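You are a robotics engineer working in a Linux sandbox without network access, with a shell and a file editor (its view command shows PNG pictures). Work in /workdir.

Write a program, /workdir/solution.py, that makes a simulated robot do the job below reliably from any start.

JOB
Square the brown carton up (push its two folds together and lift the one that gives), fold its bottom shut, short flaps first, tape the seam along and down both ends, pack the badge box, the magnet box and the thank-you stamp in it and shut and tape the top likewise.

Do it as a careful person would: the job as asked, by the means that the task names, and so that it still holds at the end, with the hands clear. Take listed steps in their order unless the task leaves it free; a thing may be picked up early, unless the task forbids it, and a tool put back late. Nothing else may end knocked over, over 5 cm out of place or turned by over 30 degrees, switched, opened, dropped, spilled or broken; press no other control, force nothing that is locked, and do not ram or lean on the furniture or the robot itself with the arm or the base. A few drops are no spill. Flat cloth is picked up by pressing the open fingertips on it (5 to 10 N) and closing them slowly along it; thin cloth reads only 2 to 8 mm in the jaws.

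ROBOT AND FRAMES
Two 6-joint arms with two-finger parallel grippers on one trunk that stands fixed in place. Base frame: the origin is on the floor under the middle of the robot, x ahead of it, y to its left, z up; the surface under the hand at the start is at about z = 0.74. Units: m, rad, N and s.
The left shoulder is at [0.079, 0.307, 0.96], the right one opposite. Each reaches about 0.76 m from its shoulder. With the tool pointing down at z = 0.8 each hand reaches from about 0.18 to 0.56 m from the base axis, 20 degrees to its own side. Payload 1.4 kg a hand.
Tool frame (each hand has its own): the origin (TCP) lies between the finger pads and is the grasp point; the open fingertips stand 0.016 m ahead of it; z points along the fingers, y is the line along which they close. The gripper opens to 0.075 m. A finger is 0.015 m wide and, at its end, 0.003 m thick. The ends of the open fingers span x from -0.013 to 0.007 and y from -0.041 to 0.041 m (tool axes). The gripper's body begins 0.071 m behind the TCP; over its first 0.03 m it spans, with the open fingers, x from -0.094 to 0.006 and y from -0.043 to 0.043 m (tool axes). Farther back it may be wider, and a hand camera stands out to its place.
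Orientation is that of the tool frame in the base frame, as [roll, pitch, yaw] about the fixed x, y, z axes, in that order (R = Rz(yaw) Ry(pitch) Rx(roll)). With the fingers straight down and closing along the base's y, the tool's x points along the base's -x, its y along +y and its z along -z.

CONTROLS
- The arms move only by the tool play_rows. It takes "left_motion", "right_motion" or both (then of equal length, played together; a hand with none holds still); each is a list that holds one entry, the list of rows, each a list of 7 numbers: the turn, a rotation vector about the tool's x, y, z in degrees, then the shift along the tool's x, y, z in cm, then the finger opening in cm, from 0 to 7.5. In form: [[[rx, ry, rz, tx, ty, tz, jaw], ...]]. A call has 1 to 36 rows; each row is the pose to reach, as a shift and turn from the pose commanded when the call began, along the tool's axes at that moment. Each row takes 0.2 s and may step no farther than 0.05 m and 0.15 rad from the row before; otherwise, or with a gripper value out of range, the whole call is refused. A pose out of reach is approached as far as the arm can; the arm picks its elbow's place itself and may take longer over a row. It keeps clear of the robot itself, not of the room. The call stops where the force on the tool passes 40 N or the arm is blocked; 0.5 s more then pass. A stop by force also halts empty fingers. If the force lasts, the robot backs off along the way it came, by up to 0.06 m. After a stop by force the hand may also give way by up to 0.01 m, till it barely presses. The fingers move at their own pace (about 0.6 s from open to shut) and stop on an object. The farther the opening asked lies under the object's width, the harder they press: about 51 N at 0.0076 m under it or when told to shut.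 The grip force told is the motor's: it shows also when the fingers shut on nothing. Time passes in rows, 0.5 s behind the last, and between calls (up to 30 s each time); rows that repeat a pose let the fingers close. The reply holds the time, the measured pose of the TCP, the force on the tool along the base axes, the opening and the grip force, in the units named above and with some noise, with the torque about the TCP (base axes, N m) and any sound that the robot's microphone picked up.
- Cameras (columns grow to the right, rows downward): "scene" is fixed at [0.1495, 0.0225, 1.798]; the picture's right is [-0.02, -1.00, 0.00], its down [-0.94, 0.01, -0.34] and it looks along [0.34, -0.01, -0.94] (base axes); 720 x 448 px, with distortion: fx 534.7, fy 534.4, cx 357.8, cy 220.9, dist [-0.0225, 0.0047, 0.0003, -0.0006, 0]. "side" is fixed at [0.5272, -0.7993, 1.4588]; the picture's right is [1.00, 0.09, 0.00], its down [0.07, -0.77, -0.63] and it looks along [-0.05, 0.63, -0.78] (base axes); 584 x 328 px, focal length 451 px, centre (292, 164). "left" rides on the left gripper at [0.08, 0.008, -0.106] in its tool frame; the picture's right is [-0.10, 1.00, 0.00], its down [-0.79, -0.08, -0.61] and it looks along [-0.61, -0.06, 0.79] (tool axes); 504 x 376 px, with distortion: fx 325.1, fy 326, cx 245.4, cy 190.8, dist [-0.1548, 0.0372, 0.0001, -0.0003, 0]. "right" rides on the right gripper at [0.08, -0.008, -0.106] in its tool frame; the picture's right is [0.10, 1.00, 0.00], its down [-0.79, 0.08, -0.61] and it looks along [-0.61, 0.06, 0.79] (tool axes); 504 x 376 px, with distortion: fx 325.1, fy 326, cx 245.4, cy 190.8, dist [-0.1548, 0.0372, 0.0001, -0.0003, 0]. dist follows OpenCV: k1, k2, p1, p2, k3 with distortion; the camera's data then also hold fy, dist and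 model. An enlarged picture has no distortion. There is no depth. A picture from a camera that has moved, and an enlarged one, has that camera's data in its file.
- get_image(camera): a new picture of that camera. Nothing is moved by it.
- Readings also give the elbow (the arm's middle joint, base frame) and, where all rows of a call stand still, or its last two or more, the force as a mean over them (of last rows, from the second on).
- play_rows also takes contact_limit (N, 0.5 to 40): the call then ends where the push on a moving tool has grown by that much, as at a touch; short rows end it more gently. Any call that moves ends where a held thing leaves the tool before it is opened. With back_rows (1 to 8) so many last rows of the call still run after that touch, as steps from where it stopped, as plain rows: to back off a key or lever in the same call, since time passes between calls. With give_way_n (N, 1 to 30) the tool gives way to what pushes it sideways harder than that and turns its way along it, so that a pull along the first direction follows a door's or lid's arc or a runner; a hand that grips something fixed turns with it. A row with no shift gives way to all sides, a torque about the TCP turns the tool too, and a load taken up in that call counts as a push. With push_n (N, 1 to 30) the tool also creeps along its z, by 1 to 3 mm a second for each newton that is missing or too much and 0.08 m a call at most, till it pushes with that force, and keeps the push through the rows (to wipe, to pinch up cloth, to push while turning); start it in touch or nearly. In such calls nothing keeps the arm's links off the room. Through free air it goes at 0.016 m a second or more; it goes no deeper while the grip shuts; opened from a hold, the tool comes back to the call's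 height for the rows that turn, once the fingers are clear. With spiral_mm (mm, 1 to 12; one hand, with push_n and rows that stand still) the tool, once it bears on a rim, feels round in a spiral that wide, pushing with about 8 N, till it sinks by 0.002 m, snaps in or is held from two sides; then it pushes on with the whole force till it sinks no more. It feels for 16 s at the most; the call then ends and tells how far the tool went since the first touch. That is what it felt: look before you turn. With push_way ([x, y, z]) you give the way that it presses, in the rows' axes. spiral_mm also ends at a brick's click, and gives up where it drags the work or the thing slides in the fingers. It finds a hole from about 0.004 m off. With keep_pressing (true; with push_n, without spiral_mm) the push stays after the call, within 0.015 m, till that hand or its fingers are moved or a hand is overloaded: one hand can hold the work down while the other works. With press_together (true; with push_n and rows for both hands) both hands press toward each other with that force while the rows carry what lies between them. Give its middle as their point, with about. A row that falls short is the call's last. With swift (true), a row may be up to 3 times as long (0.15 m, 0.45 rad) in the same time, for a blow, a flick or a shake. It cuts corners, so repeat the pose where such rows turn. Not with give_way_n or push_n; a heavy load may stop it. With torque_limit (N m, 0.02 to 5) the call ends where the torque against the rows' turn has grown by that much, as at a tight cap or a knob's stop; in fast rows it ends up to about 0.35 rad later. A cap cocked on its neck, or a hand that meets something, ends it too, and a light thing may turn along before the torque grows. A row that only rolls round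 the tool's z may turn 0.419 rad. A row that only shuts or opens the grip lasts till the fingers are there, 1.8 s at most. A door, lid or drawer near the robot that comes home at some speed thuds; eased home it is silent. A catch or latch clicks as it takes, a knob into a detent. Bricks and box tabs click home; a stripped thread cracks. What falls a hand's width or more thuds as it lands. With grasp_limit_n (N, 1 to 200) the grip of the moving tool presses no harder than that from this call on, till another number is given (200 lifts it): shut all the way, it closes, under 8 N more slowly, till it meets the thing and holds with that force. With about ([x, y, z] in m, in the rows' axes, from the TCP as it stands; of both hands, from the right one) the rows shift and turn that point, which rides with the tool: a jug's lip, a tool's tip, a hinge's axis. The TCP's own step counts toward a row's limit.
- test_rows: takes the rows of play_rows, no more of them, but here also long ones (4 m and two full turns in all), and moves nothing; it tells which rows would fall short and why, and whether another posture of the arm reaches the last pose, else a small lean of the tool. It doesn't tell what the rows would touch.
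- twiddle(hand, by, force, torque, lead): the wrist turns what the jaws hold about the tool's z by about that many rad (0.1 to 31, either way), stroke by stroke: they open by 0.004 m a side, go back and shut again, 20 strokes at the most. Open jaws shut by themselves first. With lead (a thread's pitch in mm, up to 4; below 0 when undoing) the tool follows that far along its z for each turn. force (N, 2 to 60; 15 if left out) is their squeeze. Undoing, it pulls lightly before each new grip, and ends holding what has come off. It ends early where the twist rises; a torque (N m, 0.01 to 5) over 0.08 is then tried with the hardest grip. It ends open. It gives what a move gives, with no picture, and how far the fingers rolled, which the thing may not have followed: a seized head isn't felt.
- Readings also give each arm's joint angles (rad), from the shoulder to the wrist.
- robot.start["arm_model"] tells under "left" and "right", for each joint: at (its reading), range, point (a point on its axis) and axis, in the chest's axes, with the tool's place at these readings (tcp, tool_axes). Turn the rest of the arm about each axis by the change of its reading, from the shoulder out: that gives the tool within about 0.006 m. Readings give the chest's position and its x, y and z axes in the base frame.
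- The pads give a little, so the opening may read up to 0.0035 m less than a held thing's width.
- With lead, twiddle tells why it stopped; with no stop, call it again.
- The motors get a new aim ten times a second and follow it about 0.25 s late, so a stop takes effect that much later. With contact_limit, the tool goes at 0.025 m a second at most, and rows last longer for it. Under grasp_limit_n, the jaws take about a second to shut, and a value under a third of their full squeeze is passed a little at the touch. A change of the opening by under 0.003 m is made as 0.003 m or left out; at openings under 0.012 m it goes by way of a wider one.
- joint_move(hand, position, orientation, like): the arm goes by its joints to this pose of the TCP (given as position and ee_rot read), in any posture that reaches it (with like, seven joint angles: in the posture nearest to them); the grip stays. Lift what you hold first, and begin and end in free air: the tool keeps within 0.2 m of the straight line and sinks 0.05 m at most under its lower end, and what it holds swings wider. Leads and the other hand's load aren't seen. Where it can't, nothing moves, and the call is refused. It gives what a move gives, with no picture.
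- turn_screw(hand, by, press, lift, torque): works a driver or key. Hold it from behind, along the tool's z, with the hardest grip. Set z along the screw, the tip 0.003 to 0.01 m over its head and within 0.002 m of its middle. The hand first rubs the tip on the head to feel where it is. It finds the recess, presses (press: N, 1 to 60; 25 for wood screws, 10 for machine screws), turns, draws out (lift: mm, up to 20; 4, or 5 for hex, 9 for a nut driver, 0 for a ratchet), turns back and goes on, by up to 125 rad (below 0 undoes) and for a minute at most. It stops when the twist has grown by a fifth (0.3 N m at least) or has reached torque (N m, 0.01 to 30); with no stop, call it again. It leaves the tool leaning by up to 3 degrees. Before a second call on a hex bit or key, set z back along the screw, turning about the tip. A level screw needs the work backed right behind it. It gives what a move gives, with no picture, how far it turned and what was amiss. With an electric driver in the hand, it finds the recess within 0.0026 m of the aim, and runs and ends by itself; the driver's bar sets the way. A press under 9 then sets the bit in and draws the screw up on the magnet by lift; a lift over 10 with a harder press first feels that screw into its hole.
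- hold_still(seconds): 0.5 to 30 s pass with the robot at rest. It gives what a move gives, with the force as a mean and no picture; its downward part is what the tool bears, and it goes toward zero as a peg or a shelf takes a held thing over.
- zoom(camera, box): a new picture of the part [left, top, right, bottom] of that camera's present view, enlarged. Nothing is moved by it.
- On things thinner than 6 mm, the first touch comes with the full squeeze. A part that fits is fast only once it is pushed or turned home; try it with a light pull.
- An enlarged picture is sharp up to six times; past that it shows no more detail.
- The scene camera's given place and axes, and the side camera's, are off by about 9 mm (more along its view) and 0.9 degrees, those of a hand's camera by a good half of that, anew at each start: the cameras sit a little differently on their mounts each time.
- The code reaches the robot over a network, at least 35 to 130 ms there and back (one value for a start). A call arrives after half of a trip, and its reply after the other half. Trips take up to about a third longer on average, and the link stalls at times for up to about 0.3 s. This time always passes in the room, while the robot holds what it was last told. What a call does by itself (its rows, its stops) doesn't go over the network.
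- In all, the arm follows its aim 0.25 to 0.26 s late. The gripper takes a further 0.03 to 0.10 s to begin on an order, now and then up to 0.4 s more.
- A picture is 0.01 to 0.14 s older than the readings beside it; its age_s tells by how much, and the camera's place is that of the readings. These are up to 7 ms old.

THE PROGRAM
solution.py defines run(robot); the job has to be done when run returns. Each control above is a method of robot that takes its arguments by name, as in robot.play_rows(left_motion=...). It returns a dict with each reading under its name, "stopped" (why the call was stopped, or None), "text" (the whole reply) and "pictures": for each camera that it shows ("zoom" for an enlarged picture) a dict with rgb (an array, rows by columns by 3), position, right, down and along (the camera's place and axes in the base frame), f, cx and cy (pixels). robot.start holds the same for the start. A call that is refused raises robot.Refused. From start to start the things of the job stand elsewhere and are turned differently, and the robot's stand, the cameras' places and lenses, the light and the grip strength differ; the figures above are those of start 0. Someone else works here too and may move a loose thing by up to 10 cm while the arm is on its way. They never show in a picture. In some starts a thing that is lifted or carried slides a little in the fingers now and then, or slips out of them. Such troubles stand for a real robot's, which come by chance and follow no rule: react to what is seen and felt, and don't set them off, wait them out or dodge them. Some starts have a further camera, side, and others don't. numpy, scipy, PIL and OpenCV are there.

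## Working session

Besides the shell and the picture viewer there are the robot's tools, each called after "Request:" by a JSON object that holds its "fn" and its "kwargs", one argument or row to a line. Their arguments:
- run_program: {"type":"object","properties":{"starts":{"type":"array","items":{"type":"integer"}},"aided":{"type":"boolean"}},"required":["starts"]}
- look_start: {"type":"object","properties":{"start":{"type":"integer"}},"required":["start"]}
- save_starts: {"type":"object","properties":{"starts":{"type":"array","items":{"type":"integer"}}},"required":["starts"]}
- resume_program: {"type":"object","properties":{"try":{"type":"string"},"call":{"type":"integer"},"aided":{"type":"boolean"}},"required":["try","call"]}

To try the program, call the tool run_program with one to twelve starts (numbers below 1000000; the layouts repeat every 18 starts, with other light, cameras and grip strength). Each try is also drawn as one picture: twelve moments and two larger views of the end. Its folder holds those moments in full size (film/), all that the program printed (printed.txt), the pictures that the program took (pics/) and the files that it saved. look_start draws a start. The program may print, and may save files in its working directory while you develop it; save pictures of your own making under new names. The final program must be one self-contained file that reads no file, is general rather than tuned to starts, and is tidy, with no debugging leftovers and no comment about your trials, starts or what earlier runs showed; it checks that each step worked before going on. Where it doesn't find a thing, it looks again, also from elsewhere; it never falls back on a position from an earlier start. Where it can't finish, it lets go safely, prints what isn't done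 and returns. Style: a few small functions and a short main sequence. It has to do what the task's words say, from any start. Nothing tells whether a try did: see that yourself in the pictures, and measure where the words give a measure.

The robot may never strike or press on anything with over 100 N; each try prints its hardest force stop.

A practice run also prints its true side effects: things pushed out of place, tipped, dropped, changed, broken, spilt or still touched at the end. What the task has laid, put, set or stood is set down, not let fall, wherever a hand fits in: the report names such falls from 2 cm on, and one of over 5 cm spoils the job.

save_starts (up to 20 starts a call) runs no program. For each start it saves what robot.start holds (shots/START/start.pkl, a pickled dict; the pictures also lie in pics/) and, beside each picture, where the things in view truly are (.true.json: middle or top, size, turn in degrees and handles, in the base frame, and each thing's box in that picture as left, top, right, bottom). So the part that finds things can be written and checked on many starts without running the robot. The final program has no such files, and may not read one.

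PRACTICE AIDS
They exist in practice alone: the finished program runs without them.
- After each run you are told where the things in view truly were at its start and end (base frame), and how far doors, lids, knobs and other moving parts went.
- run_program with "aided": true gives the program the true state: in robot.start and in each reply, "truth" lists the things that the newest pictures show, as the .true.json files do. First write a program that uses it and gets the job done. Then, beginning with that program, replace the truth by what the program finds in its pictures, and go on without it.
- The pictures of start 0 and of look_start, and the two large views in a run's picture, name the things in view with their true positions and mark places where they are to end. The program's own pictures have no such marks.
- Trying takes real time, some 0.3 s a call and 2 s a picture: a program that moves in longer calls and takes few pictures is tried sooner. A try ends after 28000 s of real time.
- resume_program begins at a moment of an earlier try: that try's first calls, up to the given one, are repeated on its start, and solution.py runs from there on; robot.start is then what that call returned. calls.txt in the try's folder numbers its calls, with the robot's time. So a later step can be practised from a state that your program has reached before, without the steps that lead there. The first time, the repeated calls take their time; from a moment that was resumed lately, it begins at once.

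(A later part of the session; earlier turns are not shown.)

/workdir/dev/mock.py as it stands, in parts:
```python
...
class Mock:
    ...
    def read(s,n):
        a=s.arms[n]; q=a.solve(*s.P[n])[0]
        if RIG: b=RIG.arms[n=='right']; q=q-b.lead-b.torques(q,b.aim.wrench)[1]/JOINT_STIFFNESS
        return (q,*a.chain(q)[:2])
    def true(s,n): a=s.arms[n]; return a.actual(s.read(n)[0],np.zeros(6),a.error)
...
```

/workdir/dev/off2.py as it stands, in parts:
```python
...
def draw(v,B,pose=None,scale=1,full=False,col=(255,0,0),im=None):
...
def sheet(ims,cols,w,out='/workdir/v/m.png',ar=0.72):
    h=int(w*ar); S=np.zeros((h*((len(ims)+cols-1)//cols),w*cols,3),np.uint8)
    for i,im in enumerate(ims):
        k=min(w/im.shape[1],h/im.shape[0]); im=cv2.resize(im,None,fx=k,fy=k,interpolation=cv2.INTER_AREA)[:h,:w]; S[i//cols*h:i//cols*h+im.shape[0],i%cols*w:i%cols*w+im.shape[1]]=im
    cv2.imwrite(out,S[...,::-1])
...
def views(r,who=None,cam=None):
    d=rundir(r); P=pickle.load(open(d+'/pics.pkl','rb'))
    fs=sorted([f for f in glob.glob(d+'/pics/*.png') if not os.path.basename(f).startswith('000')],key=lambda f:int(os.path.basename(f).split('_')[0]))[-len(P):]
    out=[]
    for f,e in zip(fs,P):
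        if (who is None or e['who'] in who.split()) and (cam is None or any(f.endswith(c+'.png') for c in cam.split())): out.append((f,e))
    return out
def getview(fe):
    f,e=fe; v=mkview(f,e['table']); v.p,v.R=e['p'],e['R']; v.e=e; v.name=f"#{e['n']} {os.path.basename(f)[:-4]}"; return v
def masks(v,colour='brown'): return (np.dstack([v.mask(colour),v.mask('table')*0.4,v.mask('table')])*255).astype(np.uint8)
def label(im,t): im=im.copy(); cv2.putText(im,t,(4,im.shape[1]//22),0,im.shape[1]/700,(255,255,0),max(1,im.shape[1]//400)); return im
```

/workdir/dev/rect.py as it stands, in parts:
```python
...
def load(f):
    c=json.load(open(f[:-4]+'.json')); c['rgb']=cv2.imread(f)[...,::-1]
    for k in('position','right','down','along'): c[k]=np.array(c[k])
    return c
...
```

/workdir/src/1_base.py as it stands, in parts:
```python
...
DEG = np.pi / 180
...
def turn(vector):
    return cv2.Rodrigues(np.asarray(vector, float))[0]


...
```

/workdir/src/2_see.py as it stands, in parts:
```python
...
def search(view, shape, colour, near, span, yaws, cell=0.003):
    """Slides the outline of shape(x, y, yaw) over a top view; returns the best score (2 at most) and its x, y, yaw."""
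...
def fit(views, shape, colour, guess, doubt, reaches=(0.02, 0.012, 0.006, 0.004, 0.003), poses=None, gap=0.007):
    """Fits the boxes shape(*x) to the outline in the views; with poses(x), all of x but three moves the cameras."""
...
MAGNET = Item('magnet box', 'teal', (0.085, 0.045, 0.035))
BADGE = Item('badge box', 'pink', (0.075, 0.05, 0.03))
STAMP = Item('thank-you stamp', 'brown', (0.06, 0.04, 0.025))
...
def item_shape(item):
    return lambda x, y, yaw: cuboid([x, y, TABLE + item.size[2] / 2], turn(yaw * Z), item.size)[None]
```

```bash
cd /workdir; cat dev/aid.py; cat dev/off2.py; cat l.sh m.py; ls dev runs | head -150 | tr '\n' ' '
```

```text
N0=np.zeros(3); TOP=0.74
def lean(d,deg): return -Z*np.cos(deg*D2R)+unit(d)*np.sin(deg*D2R)
def tipat(p,R,F=N0,jaw=0,d=0.015): return (np.array(p)-d*R[:,2],R,jaw,wr(F,R))
def best_frame(h,p,z,y):
    return max((frame(z,s*np.array(y)) for s in(1,-1)),key=lambda R:(min(ik(h,p,R)[1],0.3),-abs(ik(h,p,R)[0][5])))
def cframe(g):
    """centre of the walls, a (bottom to top), u (right wall to left wall), w (front to back), theta"""
    g.pic('side'); g.pic('scene'); T=g.T
    H2=np.array(T['c right wall']['pivot']); H4=np.array(T['c left wall']['pivot']); F=np.array(T['c']['centre'])
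    a=-unit(T['c left wall']['axis']); u=F-H2; u=unit(u-a*(u@a))
    return (H2+H4)/2,a,u,np.cross(a,u),T['c left wall']['now']
def home(g,hands=HANDS,z=1.06):
    P={}
    for h in hands:
        s=1 if h=='left' else -1; R=frame(lean(X,25),Y); P[h]=[(np.array([0.3,0.36*s,z]),R,None,N0)]
    g.play(P,joint=True,turn=0.14,step=0.045)
def park(g):
    for k,name in enumerate(sorted(('badge box','magnet box','thank-you stamp'),key=lambda n:g.T[n]['centre'][0])):
        t=g.T[name]; p=np.array(t['centre']); p[2]=TOP+0.02; e=Rz(t['yaw']*D2R)@X; y=np.cross(Z,e); h='left'
        rad=unit((p-[0.06,0.3,0])*[1,1,0])
        for tl in range(0,70,10):
            d=e*np.sign(e@rad); R=best_frame(h,p,lean(d if abs(e@rad)>0.5 else rad,tl),y)
            if min(ik(h,p,R)[1],ik(h,p+0.08*Z,R)[1])>0.1: break
        g.play({h:[(p+0.12*Z,R,7.5)]},joint=True,turn=0.14,step=0.045); g.go(h,p,step=0.02,hold=1)
        g.grip(h,0,hold=6,grasp_limit_n=15); g.show(name,[h])
        q=np.array([0.29+0.095*k,0.38,p[2]+0.002]); Rq=max((Rz(np.arctan2(s*y[0],s*y[1]))@R for s in(1,-1)),key=lambda R:ik(h,q,R)[1])
        g.play({h:[(p+0.08*Z,R),(q+0.08*Z,Rq)]},joint=True,turn=0.14,step=0.045); g.go(h,q,step=0.02,hold=1); g.grip(h,7.5,hold=3); g.by(h,0.1*Z,step=0.045)
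    g.grip('left',0,hold=1,grasp_limit_n=200)
def flat(g):
    g.pic('side'); g.pic('scene'); b=g.T['c back wall']; a=-unit(b['axis']*np.array([1,1,0])); u=np.cross(Z,a); RF=np.array(b['pivot']); RF[2]=TOP
    return RF+0.185*u,u
def arrange(g,goal=np.array([0.385,-0.075,TOP])):
    c,u=flat(g); y0=np.arctan2(-u[0],u[1])
    def at(f,z,F):
        cc=c+(goal-c)*f; uu=Rz(y0*(1-f))@Y
        return {h:[tipat(cc+s*0.12*uu+z*Z,frame(lean(X-s*Y,15),Y),-F*Z)] for h,s in(('left',1),('right',-1))}
    g.play(at(0,0.10,0),joint=True,turn=0.14,step=0.045); g.play(at(0,0.012,0),step=0.02); g.play(at(0,0.006,5),rows_min=3,hold=1)
    P=[at(f,0.006,5) for f in np.linspace(0.2,1,5)]; g.play({h:[p[h][0] for p in P] for h in HANDS},step=0.015,hold=2); g.show('dragged')
    g.play(at(1,0.08,0)); log(flat(g))
def square(g):
    T=g.T; c,u=flat(g); a=np.cross(u,Z)
    def Rs(tl,tr,fl=0,fr=0): return frame(lean(-u,tl)+fl*a,u),frame(lean(u,tr)+fr*a,u)
    def two(L,**k): return g.play({'left':[x[0] for x in L],'right':[x[1] for x in L]},**k)
    def say(s): g.show(s); log('     ',T['c left wall']['now'],T['c right wall']['pivot'],T['c back wall']['pivot'])
    def st(l,r,RL,RR,F,dl=N0,dr=N0): d=unit(l-r); return tipat(l,RL,-F*d+dl,d=0.012),tipat(r,RR,F*d+dr,d=0.012)
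    RL,RR=Rs(10,10); l=c+0.2*u+0.005*Z; r=c-0.2*u+0.005*Z
    two([st(l+0.08*Z,r+0.08*Z,RL,RR,0),st(l+0.02*Z,r+0.02*Z,RL,RR,0)],hold=1); two([st(l,r,RL,RR,0)],step=0.005,hold=1)
    l=l-0.018*u; r=r+0.018*u
    two([st(l,r,RL,RR,0)],step=0.005,hold=1); two([st(l,r,RL,RR,8,-2*Z,-Z)],rows_min=4,hold=1)
    r=r+0.02*Z; two([st(l,r,RL,RR,8,-2*Z,Z)],rows_min=5,hold=1); say('up'); d0=np.linalg.norm(g.pose('left')[0]-g.pose('right')[0])
    for t in [(15,0),(21,0),(27,0),(15,15),(9,0),(21,20),(35,0)]:
        two([st(l,r,*Rs(*t),21,-2*Z,Z)],turn=0.05,rows_min=5,hold=2); say(str(t))
        if T['c left wall']['now']>5: break
    H2=r+0.15*u*np.cos(7*D2R); H2[2]=TOP+0.003
    def arc(th,F):
        t=th*D2R; k=min(1,max(0,th-20)/60)
        return st(l+0.006*k*Z,H2+(0.15-0.012*k)*(-u*np.cos(t)+Z*np.sin(t))-0.006*k*(u*np.sin(t)+Z*np.cos(t)),*Rs(15+35*min(1,th/90),8*k,0.3*k,0.15*k),F)
    two([arc(*x) for x in((15,16),(25,12),(35,9),(50,6),(70,4),(90,3),(106,2))],step=0.01,rows_min=3,hold=1); say('106')
    def over(lam,eps,F=2.0,back=0):
        l_,e=lam*D2R,eps*D2R; w=u*np.sin(l_)+Z*np.cos(l_); n=u*np.cos(l_)-Z*np.sin(l_)
        return st(H2+0.22*(u*np.cos(e)+Z*np.sin(e))+0.008*w+(0.006+back)*n,H2+0.138*w-(0.006+back)*n,*Rs(50,8,0.3,0.15),F,0.5*Z*(eps>0))
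    two([over(16,e) for e in range(5,46,5)],step=0.012,hold=3); say('max')
    two([over(16,e,1.5) for e in range(40,-1,-5)]+[over(8,0,0),over(0,0,0),over(-10,0,0,0.015)],step=0.012,hold=1); say('free')
    two([tuple((g.aim[h][0]+0.04*s*u+0.03*Z,g.aim[h][1]) for h,s in(('left',1),('right',-1)))]); log(cframe(g))
SIDE={'left':1,'right':-1}
def cstate(g,tag=''):
    C,a,u,w,th=cframe(g); log('   carton',tag,np.round(C*1000),'a',np.round(a,2),'u',np.round(u,2),angles(g.T)); return C,a,u,w,th
def rolled(h,p,z,q6):
    R=frame(z,Y if abs(unit(z)[1])<0.9 else Z)
    for i in range(5): R=R@Rz(-SIDE[h]*(q6-ik(h,p,R)[0][5]))
    return R
def swing(g,path,v,half,roll=(-0.7,0.7),F=3,look=()):
    """path: list of grip centres"""
    def at(C,f,gap,F):
        out={}
        for h,s in SIDE.items():
            z=unit(-s*v-0.6*Z+0.3*np.cross(v,Z)); p=C+s*(half+gap)*v; out[h]=tipat(p,rolled(h,p,z,roll[0]+(roll[1]-roll[0])*f),-s*F*v,0,0.017)
        return out
    def run(L,**k): return g.play({h:[x[h] for x in L] for h in HANDS},**k)
    C0,C1=path[0][0],path[-1][0]
    run([at(C0+0.1*Z,0,0.05,0)],joint=True,turn=0.14,step=0.045); run([at(C0,0,0.03,0)],hold=1); run([at(C0,0,0.0,0)],step=0.008); run([at(C0,0,0,F)],rows_min=2,hold=1); g.show('pressed'); cstate(g)
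    for C,f in path[1:]:
        run([at(C,f,0,F)],step=0.012,turn=0.08,hold=1); g.show('turn'); cstate(g)
    run([at(C1,1,0.01,0),at(C1,1,0.04,0)],step=0.01); g.show('let go')
def stand(g,C,a,u,th,goal=np.array([0.395,0.03,0.]),yaw1=-68,beta=22,psi0=28,ug=0.01):
    h='right'; yaw0=np.arctan2(a[1],a[0])/D2R; gl=np.array([-0.1105,ug,0.075]); low=np.array([0.1255,ug,-0.075])
    Rl=frame([np.cos(beta*D2R),np.sin(beta*D2R),0],-Z); R0=Rz(yaw0*D2R); g0=C+R0@gl+0.005*a; g1=goal+Rz(yaw1*D2R)@Ry(np.pi/2)@gl
    def at(f):
        Rc=Rz((yaw0+(yaw1-yaw0)*f**1.5)*D2R)@Ry((psi0+(90-psi0)*f)*D2R); p=g0+(g1-g0)*np.array([f**2,f,0]); p[2]=0.742+(Rc@(gl-low))[2]
        return p,Rc@Rl,None,N0
    R=at(0)[1]; g0[2]=0.908; log(np.round([ik(h,*at(f)[:2])[1] for f in np.linspace(0,1,9)],2),ik(h,g0-0.06*R[:,2],R))
    g.play({h:[(g0-0.06*R[:,2]+0.1*Z,R,6.0,N0)]},joint=True,turn=0.14,step=0.045); g.go(h,g0-0.055*R[:,2]*[1,1,0]-0.003*Z,hold=1); g.go(h,g0,step=0.015,hold=1); g.show('in',[h]); cstate(g)
    g.grip(h,0,hold=3); g.show('pinch',[h]); cstate(g)
    for k in range(3):
        g.play({h:[at(f) for f in np.linspace(0,1,13)[1+4*k:5+4*k]]},step=0.015,turn=0.07,hold=1); g.show('up',[h]); cstate(g)
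    g.grip(h,3.0,hold=2); g.by(h,-0.05*g.aim[h][1][:,2]); g.show('out',[h])
class Box:
    """standing carton: c on the table, u along the seam (far), v to the left, rim height"""
    def __init__(s,g,rim):
        C,a,u,w,th=cstate(g); s.c=np.array([C[0],C[1],rim]); s.u=unit(u*[1,1,0]); s.u*=np.sign(s.u[0]); s.v=np.cross(Z,s.u)
    def at(s,u,v,z): return s.c+u*s.u+v*s.v+z*Z
    def dirn(s,fw,left): return unit(-Z+np.tan(fw*D2R)*s.u+np.tan(left*D2R)*s.v)
def two(g,L,**k): return g.play({h:[x[h] for x in L] for h in L[0]},**k)
def on_flap(B,e,half,z0,phi,r,off=0.004):
    f=phi*D2R; n=e*np.cos(f)+Z*np.sin(f)
    return B.c+half*e+z0*Z+r*(Z*np.cos(f)-e*np.sin(f))+off*n,-n
def shorts(g,B,tau=0.33):
    def both(d,z,dv=0,ln=33,jaw=5.5,k=1):
        o={}
        for h,s in SIDE.items():
            e=s*B.u; r=np.hypot(d,z); F=k*tau/r*(-e*z-Z*d)/r*min(1,max(0,np.arctan2(d,z)/0.5))
            p=B.c+e*(0.1085-d+0.029)+(z-0.003)*Z+s*dv*B.v
            R=max((frame(lean(-s*B.v,ln),t*B.u) for t in(1,-1)),key=lambda R:s*R[:,0]@B.v); o[h]=tipat(p,R,F,jaw,0.016)
        return o
    def st(t): g.show(t); cstate(g)
    two(g,[both(-0.025,0.095,0,47)],joint=True,turn=0.14,step=0.045); two(g,[both(-0.025,0.055,0,39)],hold=1)
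    two(g,[both(-0.003,0.055,0,36),both(0.02,0.052),both(0.035,0.04,0.003,30),both(0.04,0.02,0.006,27),both(0.04,0.0,0.01,25),both(0.036,-0.026,0.012,24)],step=0.01,hold=1); st('126')
    two(g,[both(0.044,-0.026,0.012,24,5.5,0.5)]); g.send({h:[g.cmd[h]+(1.7,)]*5 for h in HANDS}); st('squeezed')
    g.send({h:[g.cmd[h]+(5.5,)]*4 for h in HANDS}); two(g,[both(0.036,0.03,0.006,28,5.5,0),both(0.02,0.09,0,42,5.5,0)],hold=1); st('out')
def fing(p,R,F=N0,jaw=0,side=0,x=0.004):
    o=R@[x,side*(jaw/200+0.002),0.015]; F=np.array(F,float); return (np.array(p)-o,R,jaw,np.r_[F,np.cross(o,F)])
def hold_frame(B,ang=58,ln=55,roll=0):
    d=Rz(-ang*D2R)@B.u; return frame(lean(d,ln),np.cross(Z,d))@Rz(roll*D2R)
def tip(g,h,x=0.004):
    p,R=g.pose(h); return p+R@[x,0,0.015]
OTHER={'left':'right','right':'left'}
def longs(g,B,u0=-0.012):
    def fr(h,ang,ln): d=Rz(-SIDE[h]*ang*D2R)@B.u; return frame(lean(d,ln),np.cross(Z,d))
    def at(h,d,z,H=0,V=0,R=None,du=0):
        e=SIDE[h]*B.v; return fing(B.c+(0.077-d)*e+z*Z+(u0+du)*B.u,fr(h,30,33) if R is None else R,-H*e-V*Z,x=0)
    def brace(h,d,H=0,z=-0.012): return at(h,d,z,H,0,fr(h,45,45))
    def st(t): g.show(t); cstate(g)
    def depth(h): return 0.077-SIDE[h]*(tip(g,h,0)-B.c)@B.v
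    def fold(h,Rend=None):
        o=OTHER[h]; H=5
        two(g,[{h:at(h,-0.006,0.052),o:brace(o,-0.002)},{h:at(h,0,0.052,2.5),o:brace(o,0,2.5)}],step=0.015)
        for i in range(4):
            two(g,[{h:at(h,0.032,0.052,H,1.5),o:brace(o,0,H)}],step=0.012); d=depth(h)+depth(o); st(f'{h} d={d:.3f}')
            if d>0.024: break
            H+=2
        two(g,[{h:at(h,0.047,0.03,H*0.7,5),o:brace(o,0,H*0.6)},{h:at(h,0.053,0.003,0,9,Rend),o:brace(o,-0.003,0)}],step=0.012); st('down')
    two(g,[{'right':at('right',-0.03,0.09),'left':brace('left',-0.035,0,0.08)}],joint=True,turn=0.14,step=0.045); two(g,[{'right':at('right',-0.025,0.052),'left':brace('left',-0.025)}])
    fold('right')
    two(g,[{'right':at('right',0.03,0.055),'left':brace('left',-0.02)},{'right':at('right',-0.025,0.04),'left':at('left',-0.02,0.052)},{'right':brace('right',-0.02),'left':at('left',-0.02,0.052)}]); st('swap')
    RL=hold_frame(B); fold('left',RL); R=fr('right',50,45)
    g.play({'right':[at('right',-0.02,0.02,R=R),at('right',-0.01,0.06,R=R,du=0.04),at('right',0.03,0.052,R=R,du=0.04)]})
    g.play({'right':[at('right',0.043,0.025,1.5,4,R,0.04),at('right',0.048,0.003,0,9,R,0.04)]},step=0.012); st('both')
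    p=B.at(u0,0.02,0.003)
    g.play({'left':[fing(p,hold_frame(B,roll=12*min(1,j/2)),-9*Z,j,1,0) for j in(1.5,3,4.5,6,7.5)]+[fing(p-0.0395*RL[:,1],RL,-15*Z,7.5,0,0)]},step=0.012,hold=1); st('spread')
    g.play({'right':[(g.aim['right'][0]+0.04*Z-0.05*B.v,g.aim['right'][1],None,N0)]}); st('held')
def take_gun(g,phi=35,gx=-0.05):
    G=g.T['teal tape gun']; c=np.array(G['centre']); Rg=Rz(G['yaw']*D2R); p,R=gun_grip(phi,gx); P=c+Rg@p; RR=Rg@R
    g.play({'right':[(P+0.12*Z-0.03*RR[:,2],RR,6,N0)]},joint=True,turn=0.14,step=0.045); g.go('right',P+0.04*Z); g.go('right',P,step=0.01,hold=1); g.settle(['right'])
    g.grip('right',0,hold=4); gun=Gun(g,phi,gx); g.by('right',0.08*Z,step=0.02); g.by('right',0.15*Z); g.mem['gun']=(P,RR); return gun
from scipy.optimize import least_squares
def gun_true(g,gun):
    G=g.T['teal tape gun']; c=np.array(G['centre']); R0=g.pose('right')[1]@gun.R.T
    def res(w):
        R=rv(w)@R0; return np.r_[(R@[-0.0935,-0.017,0]-np.array(G['handles'][0])+c)/0.0005,(np.arctan2(R[1,0],R[0,0])/D2R-G['yaw'])/0.3,(np.arccos(R[2,2])/D2R-G['tilt'])/0.3,w/0.3]
    R=rv(least_squares(res,np.zeros(3)).x)@R0; return c+R@ROLLER,R,logr(R@R0.T)
def box_now(g,rim):
    T=g.T; B=Box.__new__(Box); c=np.array(T['c inside']['top']); B.c=np.array([c[0],c[1],rim]); B.u=Rz(T['c inside']['yaw']*D2R)@X; B.u*=np.sign(B.u[0]); B.v=np.cross(Z,B.u); return B
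class Roll:
    def __init__(s,g,gun,B):
        s.g,s.gun,s.B=g,gun,B; s.ex=np.zeros(3); s.A=np.array([B.u,B.v,Z]); s.F=np.zeros(3); s.M=np.zeros(3); s.off=np.zeros(3); s.rot=np.zeros(3); s.F,s.M,s.off,s.rot=g.mem.get('roll',(s.F,s.M,s.off,s.rot))
    def wp(s,p,al,F=N0):
        c,Rg=gunpose(N0,-s.B.u,al); R=rv(-s.rot)@rv(s.A.T@np.radians(s.ex))@Rg@s.gun.R; F=s.A.T@(np.array(F)+s.F)
        return (s.B.c+s.A.T@np.array(p)-s.off-R@s.gun.rol,R,None,np.r_[F,np.cross(R@s.gun.rol,F)+s.M])
    def go(s,pts,al,n=None,F=N0,tag='',gain=0.7,step=0.006,**k):
        g=s.g; r=g.play({'right':[s.wp(p,al,F) for p in pts]},step=step,hold=1,**k)
        P,R,w=gun_true(g,s.gun); read=s.gun.roller(); s.off+=0.7*(P-read-s.off); s.rot+=0.7*(w-s.rot)
        s.at=s.A@(P-s.B.c); e=np.array(pts[-1])-s.A@(read+s.off-s.B.c)
        if n is not None: e=e-np.array(n)*(e@n)
        s.F=s.F+gain*110*e; g.mem['roll']=(s.F,s.M.copy(),s.off.copy(),s.rot.copy()); G=g.T['teal tape gun']
        log(f"#{len(g.log)} {tag} aim{np.round(np.array(pts[-1])*1000).astype(int)} true{np.round(s.at*1000).astype(int)} off{np.round(s.A@s.off*1000).astype(int)} Fi{np.round(s.F,1)} Fr{np.round(s.A@g.force('right')).astype(int)} yaw{G['yaw']-np.arctan2(s.B.u[1],s.B.u[0])/D2R:.0f} tilt{G['tilt']} al{np.arcsin(-R[2,0])/D2R:.0f} box{np.round(s.A@(np.array(g.T['c inside']['top'])-s.B.c)*1000).astype(int)[:2]} {r.get('heard','')}")
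import glob,os,json,pickle,sys,time
if os.path.exists('/workdir/v/m.png'): os.remove('/workdir/v/m.png')
for f in sorted(glob.glob('/workdir/src/[0-8]_*.py')): exec(compile(open(f).read(),f,'exec'))
np.set_printoptions(precision=3,suppress=True,linewidth=200)
def loadpic(f):
    c=json.load(open(f[:-4]+'.json')); c['rgb']=np.ascontiguousarray(cv2.imread(f)[...,::-1]); return c
def mkview(f,table=None):
    c=loadpic(f); v=View(c,table); v.rgb=cv2.undistort(c['rgb'],v.K,np.array(c['dist'],float)) if c.get('dist') else c['rgb']; return v
def draw(v,B,pose=None,scale=1,full=False,col=(255,0,0),im=None):
    im=cv2.resize(v.rgb,None,fx=scale,fy=scale) if im is None else im
    if B is None: return im
    if full:
        for b in v.project(B,pose):
            for i,j in EDGES: cv2.line(im,*[tuple(np.clip(np.round((b[k]+0.5)*scale-0.5),-9999,9999).astype(int).tolist()) for k in(i,j)],col,1)
    else:
        for q in outline(v,B,pose,0.005)[1]: cv2.circle(im,tuple(np.round((q+0.5)*scale-0.5).astype(int).tolist()),1,col,-1)
    return im
def sheet(ims,cols,w,out='/workdir/v/m.png',ar=0.72):
    h=int(w*ar); S=np.zeros((h*((len(ims)+cols-1)//cols),w*cols,3),np.uint8)
    for i,im in enumerate(ims):
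        k=min(w/im.shape[1],h/im.shape[0]); im=cv2.resize(im,None,fx=k,fy=k,interpolation=cv2.INTER_AREA)[:h,:w]; S[i//cols*h:i//cols*h+im.shape[0],i%cols*w:i%cols*w+im.shape[1]]=im
    cv2.imwrite(out,S[...,::-1])
def true_flat(T):
    P=[];Q=[]
    for k,q in(('c',(-0.075,0)),('c back wall',(0.075,0)),('c left wall',(-0.11,0)),('c back top flap',(0.075,0.0888)),('c back bottom flap',(0.075,-0.0888)),('c front top flap',(-0.075,0.0888)),('c front bottom flap',(-0.075,-0.0888)),('c left top flap',(-0.11,0.085)),('c left bottom flap',(-0.11,-0.085))):
        if k in T: P.append(T[k]['centre'][:2]); Q.append((q[1],-q[0]))
    P=np.array(P);Q=np.array(Q); zp=(P-P.mean(0))@[1,1j]; zq=(Q-Q.mean(0))@[1,1j]; yaw=np.angle((zp*zq.conj()).sum())
    return np.array((*(P.mean(0)-turn(yaw*Z)[:2,:2]@Q.mean(0)),yaw))
LAY=pickle.load(open('/workdir/dev/lay.pkl','rb'))
def rundir(r):
    r,*st=str(r).split(':'); return glob.glob('/workdir/runs/%03d_start%s'%(int(r),st[0] if st else '*'))[0]
def views(r,who=None,cam=None):
    d=rundir(r); P=pickle.load(open(d+'/pics.pkl','rb'))
    fs=sorted([f for f in glob.glob(d+'/pics/*.png') if not os.path.basename(f).startswith('000')],key=lambda f:int(os.path.basename(f).split('_')[0]))[-len(P):]
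    out=[]
    for f,e in zip(fs,P):
        if (who is None or e['who'] in who.split()) and (cam is None or any(f.endswith(c+'.png') for c in cam.split())): out.append((f,e))
    return out
def getview(fe):
    f,e=fe; v=mkview(f,e['table']); v.p,v.R=e['p'],e['R']; v.e=e; v.name=f"#{e['n']} {os.path.basename(f)[:-4]}"; return v
def masks(v,colour='brown'): return (np.dstack([v.mask(colour),v.mask('table')*0.4,v.mask('table')])*255).astype(np.uint8)
def label(im,t): im=im.copy(); cv2.putText(im,t,(4,im.shape[1]//22),0,im.shape[1]/700,(255,255,0),max(1,im.shape[1]//400)); return im
d=$(ls -d runs/* | sort -t/ -k2 -n | tail -1); echo $d; date +%T; cat $d/log.txt | tail -${1:-80}
#!/usr/bin/env python3
# montage: m.py [-r run] [-c cols] [-w width] [-s start] [-e end] [-k pattern]
import sys,glob,os,argparse
from PIL import Image,ImageDraw
a=argparse.ArgumentParser(); a.add_argument('-r',default=None); a.add_argument('-c',type=int,default=3); a.add_argument('-w',type=int,default=500)
a.add_argument('-s',type=int,default=0); a.add_argument('-e',type=int,default=None); a.add_argument('-k',default=''); a.add_argument('-o',default='v/m.png'); a.add_argument('-d',default='pics'); a.add_argument('-i',default=None); a.add_argument('-t',type=int,default=1)
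a=a.parse_args()
runs=sorted(glob.glob('runs/*'),key=lambda s:int(os.path.basename(s).split('_')[0]))
d=runs[-1] if a.r is None else [r for r in runs if int(os.path.basename(r).split('_')[0])==int(a.r)][0]
fs=[f for f in glob.glob(f'{d}/{a.d}/*.png') if not os.path.basename(f).startswith('000_') and any(k in os.path.basename(f) for k in a.k.split(','))]
def key(f):
    b=os.path.basename(f).split('_')[0]
    return (int(b) if b.isdigit() else 0,f)
fs.sort(key=key)
fs=fs[a.s:a.e:a.t] if a.i is None else [fs[int(i)] for i in a.i.split(',')]
h=int(a.w*0.66); n=len(fs); rows=(n+a.c-1)//a.c
W=Image.new('RGB',(a.w*min(a.c,n),h*rows))
for i,f in enumerate(fs):
    im=Image.open(f).convert('RGB'); k=min(a.w/im.width,h/im.height); im=im.resize((int(im.width*k),int(im.height*k)),Image.LANCZOS)
    ImageDraw.Draw(im).text((3,3),os.path.basename(f)[:-4],fill=(255,255,0))
    W.paste(im,((i%a.c)*a.w,(i//a.c)*h))
W.save(a.o); print(d,n,W.size)
dev: aid.py base.py clear.py e1.py e10.py e11.py e12.py e13.py e14.py e15.py e16.py e17.py e18.py e19.py e2.py e20.py e21.py e22.py e23.py e24.py e25.py e26.py e27.py e3.py e4.py e5.py e6.py e7.py e8.py e9.py gun.py lay.pkl mock.py mock_script.py off.py off2.py rect.py rig.py see.py t2.py t3.py t_cal.py t_cal2.py t_gun.py t_kin.py t_stiff.py wrap.py  runs: 002_start12 003_start0 004_start13 005_start1 006_start1 007_start1 008_start1 009_start1 010_start1 011_start1 012_start1 013_start1 014_start1 015_start1 016_start1 017_start1 018_start1 019_start1 020_start1 021_start1 022_start1 023_start1 024_start1 025_start1 026_start1 027_start1 028_start1 029_start1 030_start1 031_start1 032_start1 033_start1 034_start1 035_start1 036_start1 037_start1 038_start1 039_start1 040_start1 041_start1 042_start1 043_start1 044_start1 045_start1 046_start1 047_start1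 048_start1 049_start1 050_start1 051_start1 052_start1 052_start2 052_start5 053_start1 053_start17 053_start5 054_start1 054_start17 054_start5 055_start0 055_start14 055_start17 055_start5 
```

```bash
cd /workdir; cat > /tmp/a.py <<'E'
exec(open('dev/off2.py').read())
ims=[]
for r in ('55:0','55:14','55:17'):
    for fe in views(r,'take'):
        v=getview(fe)
        ims.append(label(v.rgb,r+' '+v.name))
print(len(ims))
sheet(ims[:24],6,300)
E
python3 /tmp/a.py; grep -h "item\|TROUBLE\|==" runs/055_start17/log.txt runs/055_start0/log.txt| cut -c1-150
```

```text
31
== calibrate #0 0s 
== clear_table #63 50s 
  item thank-you stamp [320 108] err [1 0] 0
  item badge box None
  item badge box None
  item badge box [196 38] err [-1 0] 0
  item badge box None
  item badge box None
  TROUBLE clear_table the badge box could not be taken
  item badge box None
  item badge box None
  item badge box [196 38] err [-1 0] -1
  item badge box None
  item badge box None
  TROUBLE clear_table the badge box could not be taken
  item badge box None
  item badge box None
  item badge box None
  item badge box None
  item badge box None
  TROUBLE clear_table the badge box could not be taken
== FAILED clear_table
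== calibrate #0 0s C[446 -282 746] el0 az89 W2 B0/0/0/0 T0/?/0/0
== clear_table #63 53s C[454 -277 746] el0 az89 W2 B0/0/0/0 T0/?/0/0
  item badge box [327 42] err [0 -7] 0
  item thank-you stamp [440 -7] err [2 -3] 0
  item magnet box None
  item magnet box None
  item magnet box None
  item magnet box None
  item magnet box [604 -9] err [-10 -10] -2
  TROUBLE clear_table stopped in row 5 (left hand): the held thing left the tool; the commanded pose is now the measured one
  item magnet box [612 -4] err [-7 -5] -2
== centre_flat #114 166s C[454 -277 746] el0 az89 W2 B0/0/0/0 T0/?/0/0
  TROUBLE centre_flat the flat carton could not be brought between the arms
  TROUBLE centre_flat the flat carton could not be brought between the arms
  TROUBLE centre_flat the flat carton could not be brought between the arms
== FAILED centre_flat
```

View /workdir/start0/pics/000_scene.png

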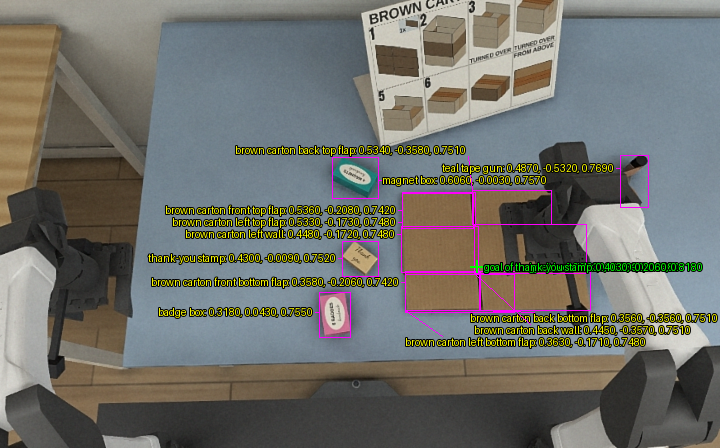

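View /workdir/v/m.png

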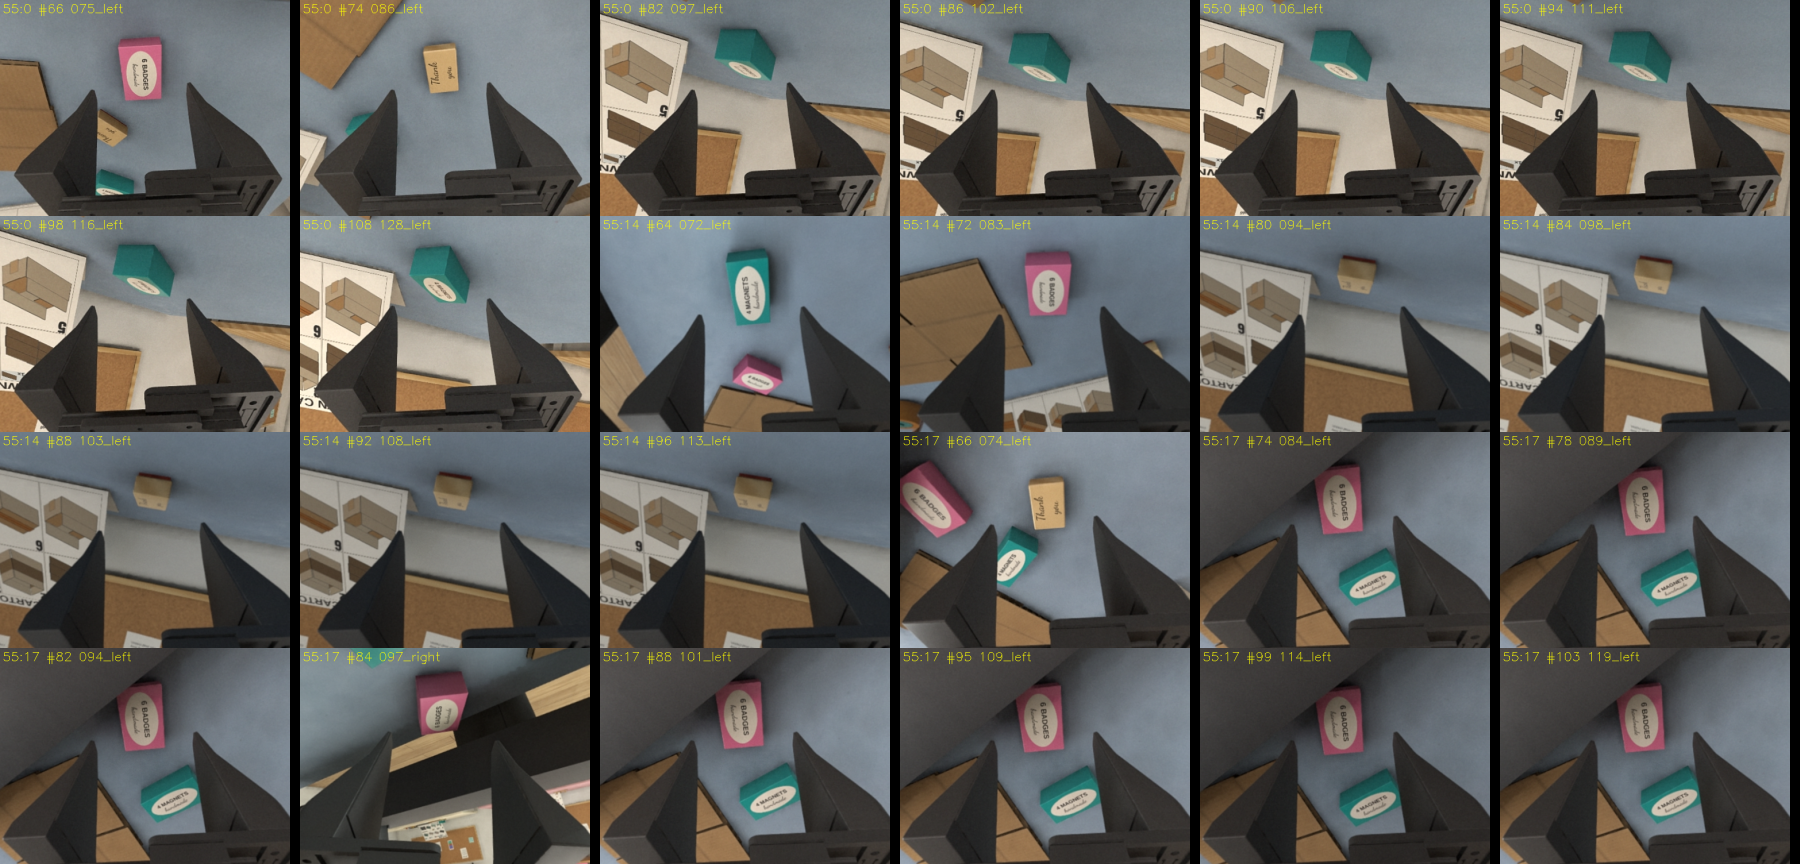

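```bash
cd /workdir; cat > /tmp/a.py <<'E'
exec(open('dev/off2.py').read())
ims=[]
for r,n,item in (('55:0',82,MAGNET),('55:0',108,MAGNET),('55:14',80,STAMP),('55:17',74,BADGE),('55:17',84,BADGE)):
    for fe in views(r,'take'):
        if fe[1]['n']!=n: continue
        v=getview(fe); t=v.e['T'][item.name]; g,gp=v.e['gauge']; c=gp+[*g[:2],0]+turn(g[2]*Z)@(np.array(t['centre'])-gp)
        sc,pl=search(v,item_shape(item),item.colour,c[:2],0.13,np.arange(-90,90,10)*DEG)
        f=fit([v],item_shape(item),item.colour,pl,[0.01,0.01,0.15],(0.012,0.008,0.005,0.003),gap=0.005)
        print(r,n,round(sc,2),pl[:2]-c[:2],f.x[:2]-c[:2],f.doubt,round(f.seen,2),round(f.matched,2),'eye',v.p)
        ims.append(draw(v,item_shape(item)(*f.x),im=masks(v,item.colour)))
sheet(ims,5,330)
E
python3 /tmp/a.py
```

```text
55:0 82 1.53 [-0.021 -0.018] [-0.01 -0.01] [0.001 0.001 0.019] 0.55 0.68 eye [ 0.416 -0.14   0.827]
55:0 108 1.73 [-0.012 -0.006] [-0.007 -0.005] [0.001 0.001 0.019] 0.94 0.94 eye [ 0.401 -0.077  0.864]
55:14 80 1.62 [-0.009  0.   ] [-0.01   0.004] [0.002 0.001 0.04 ] 0.52 0.59 eye [0.465 0.066 0.818]
55:17 74 1.56 [-0.003 -0.003] [-0.003 -0.001] [0.001 0.    0.02 ] 0.53 0.79 eye [0.147 0.078 0.982]
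55:17 84 1.33 [ 0.003 -0.003] [ 0.003 -0.002] [0.001 0.    0.019] 0.52 1.0 eye [ 0.378 -0.021  0.888]
```

```bash
cd /workdir; for f in $(grep -l "(15, 0)" runs/*/log.txt); do echo $f; grep -A1 " up \| ([0-9]*, [0-9]*) " $f | grep -v "^--" | cut -c1-170 | head -16; done | head -70; python3 - <<'E'
import json,glob
T=json.load(open(glob.glob('/workdir/shots/1/pics/*scene*.true.json')[0]))
T=T if isinstance(T,list) else T.get('things',T)
for t in T:
    if 'wall' in t['name'] or t['name']=='brown carton': print({k:v for k,v in t.items() if k!='box'})
E
```

```text
runs/009_start1/log.txt
#5 up t=11.1 |l [355 -22 760] e[ 0 -4  3][0 0 0] F[-2 10  3] g0.0 |r [ 359 -382  776] e[ 0  4 -1][1 0 0] F[ 0 -8 -2] g0.0
#6 (3, 0) t=13.3 |l [357 -26 761] e[ 1 -7  4][-3 -1  0] F[-3 23  2] g0.0 |r [ 354 -378  774] e[-5  6 -3][2 0 0] F[  2 -21   0] g0.0
      2.0 178.0 [0.355, -0.381, 0.766]
#7 (3, 35) t=18.5 |l [357 -27 761] e[ 2 -7  4][-3 -1  0] F[-3 23  2] g0.0 |r [ 361 -382  779] e[2 9 4][2 0 0] F[ -1 -17   1] g0.0
      2.0 178.0 [0.361, -0.381, 0.773]
#8 (9, 35) t=20.5 |l [359 -26 762] e[ 3 -7  5][-1 -1 -1] F[ 3 17  3] g0.0 |r [ 361 -382  779] e[2 9 4][2 0 0] F[ -2 -17   1] g0.0
      2.0 178.0 [0.361, -0.381, 0.773]
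#9 (9, 0) t=25.7 |l [359 -26 762] e[ 4 -8  5][-2 -1 -1] F[ 3 17  2] g0.0 |r [ 353 -378  774] e[-6  6 -3][2 1 1] F[  2 -22   0] g0.0
      2.0 178.0 [0.353, -0.382, 0.766]
#10 (15, 0) t=27.7 |l [359 -24 762] e[ 4 -7  5][-1 -1  0] F[ 3 18  3] g0.0 |r [ 353 -377  774] e[-6  7 -3][2 1 0] F[  2 -20   0] g0.0
      8.6 171.4 [0.354, -0.381, 0.766]
runs/023_start1/log.txt
#40 up t=73.5 |l [377  84 760] e[-3 -7  4][-1  0  0] F[-3  8  2] g0.0 |r [ 412 -280  772] e[ 6 -4 -5][ 0  0 -1] F[ 0 -8 -2] g0.0
      2.0 [0.397, -0.13, 0.752] [0.408, -0.279, 0.764]
#41 (15, 0) t=75.5 |l [379  83 762] e[ -1 -10   5][-1 -1 -1] F[ 1 17  2] g0.0 |r [ 417 -276  772] e[11 -2 -5][ 3 -1 -1] F[  5 -19  -1] g0.0
      2.0 [0.399, -0.129, 0.753] [0.412, -0.278, 0.764]
#42 (21, 0) t=77.4 |l [379  84 761] e[-1 -9  5][-1 -1 -1] F[ 1 18  2] g0.0 |r [ 418 -275  772] e[12 -1 -5][ 3 -1 -1] F[  4 -19  -1] g0.0
      2.0 [0.399, -0.129, 0.753] [0.412, -0.278, 0.764]
#43 (27, 0) t=79.4 |l [378  86 760] e[-2 -8  4][-1 -1 -1] F[ 1 17  0] g0.0 |r [ 418 -275  772] e[13 -1 -5][ 3 -1 -1] F[  4 -19   0] g0.0
      2.0 [0.4, -0.129, 0.752] [0.413, -0.278, 0.764]
#44 (15, 15) t=81.6 |l [380  82 761] e[  0 -10   4][-3 -1 -1] F[-4 20  0] g0.0 |r [ 416 -277  778] e[10  0  1][ 1 -1 -1] F[ -1 -17   1] g0.0
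      2.1 [0.4, -0.13, 0.756] [0.413, -0.278, 0.771]
#45 (9, 0) t=83.7 |l [380  81 761] e[  0 -10   4][-3 -1  0] F[-5 21  1] g0.0 |r [ 420 -274  772] e[15  0 -5][ 3 -2 -1] F[  5 -19   0] g0.0
      2.1 [0.402, -0.128, 0.753] [0.415, -0.277, 0.764]
#46 (21, 20) t=86.1 |l [381  85 761] e[ 1 -9  5][-1 -1 -1] F[ 2 17  1] g0.0 |r [ 418 -277  778] e[12  1  2][ 1 -1 -1] F[ -1 -17   1] g0.0
      2.1 [0.401, -0.128, 0.757] [0.414, -0.277, 0.772]
#47 (35, 0) t=88.5 |l [378  91 758] e[-2 -5  3][ 0 -1 -1] F[-1 18  1] g0.0 |r [ 422 -272  772] e[16  2 -5][ 4 -2 -1] F[  4 -19   0] g0.0
      7.8 [0.403, -0.127, 0.743] [0.417, -0.274, 0.764]
{'name': 'brown carton', 'centre': [0.357, -0.127, 0.742], 'size': [0.22, 0.101, 0.004], 'yaw': -89.0, 'tilt': 0, 'foot_top_z': [0.74, 0.743]}
{'name': 'brown carton back wall', 'centre': [0.358, -0.277, 0.751], 'moves': 'turns', 'axis': [-1.0, -0.01, 0.0], 'pivot': [0.359, -0.387, 0.749], 'now': 178.0, 'shut_open': [90.0, 0.0]}
{'name': 'brown carton left wall', 'centre': [0.356, -0.092, 0.748], 'moves': 'turns', 'axis': [-1.0, -0.01, 0.0], 'pivot': [0.357, -0.167, 0.749], 'now': 2.0, 'shut_open': [90.0, 0.0]}
```

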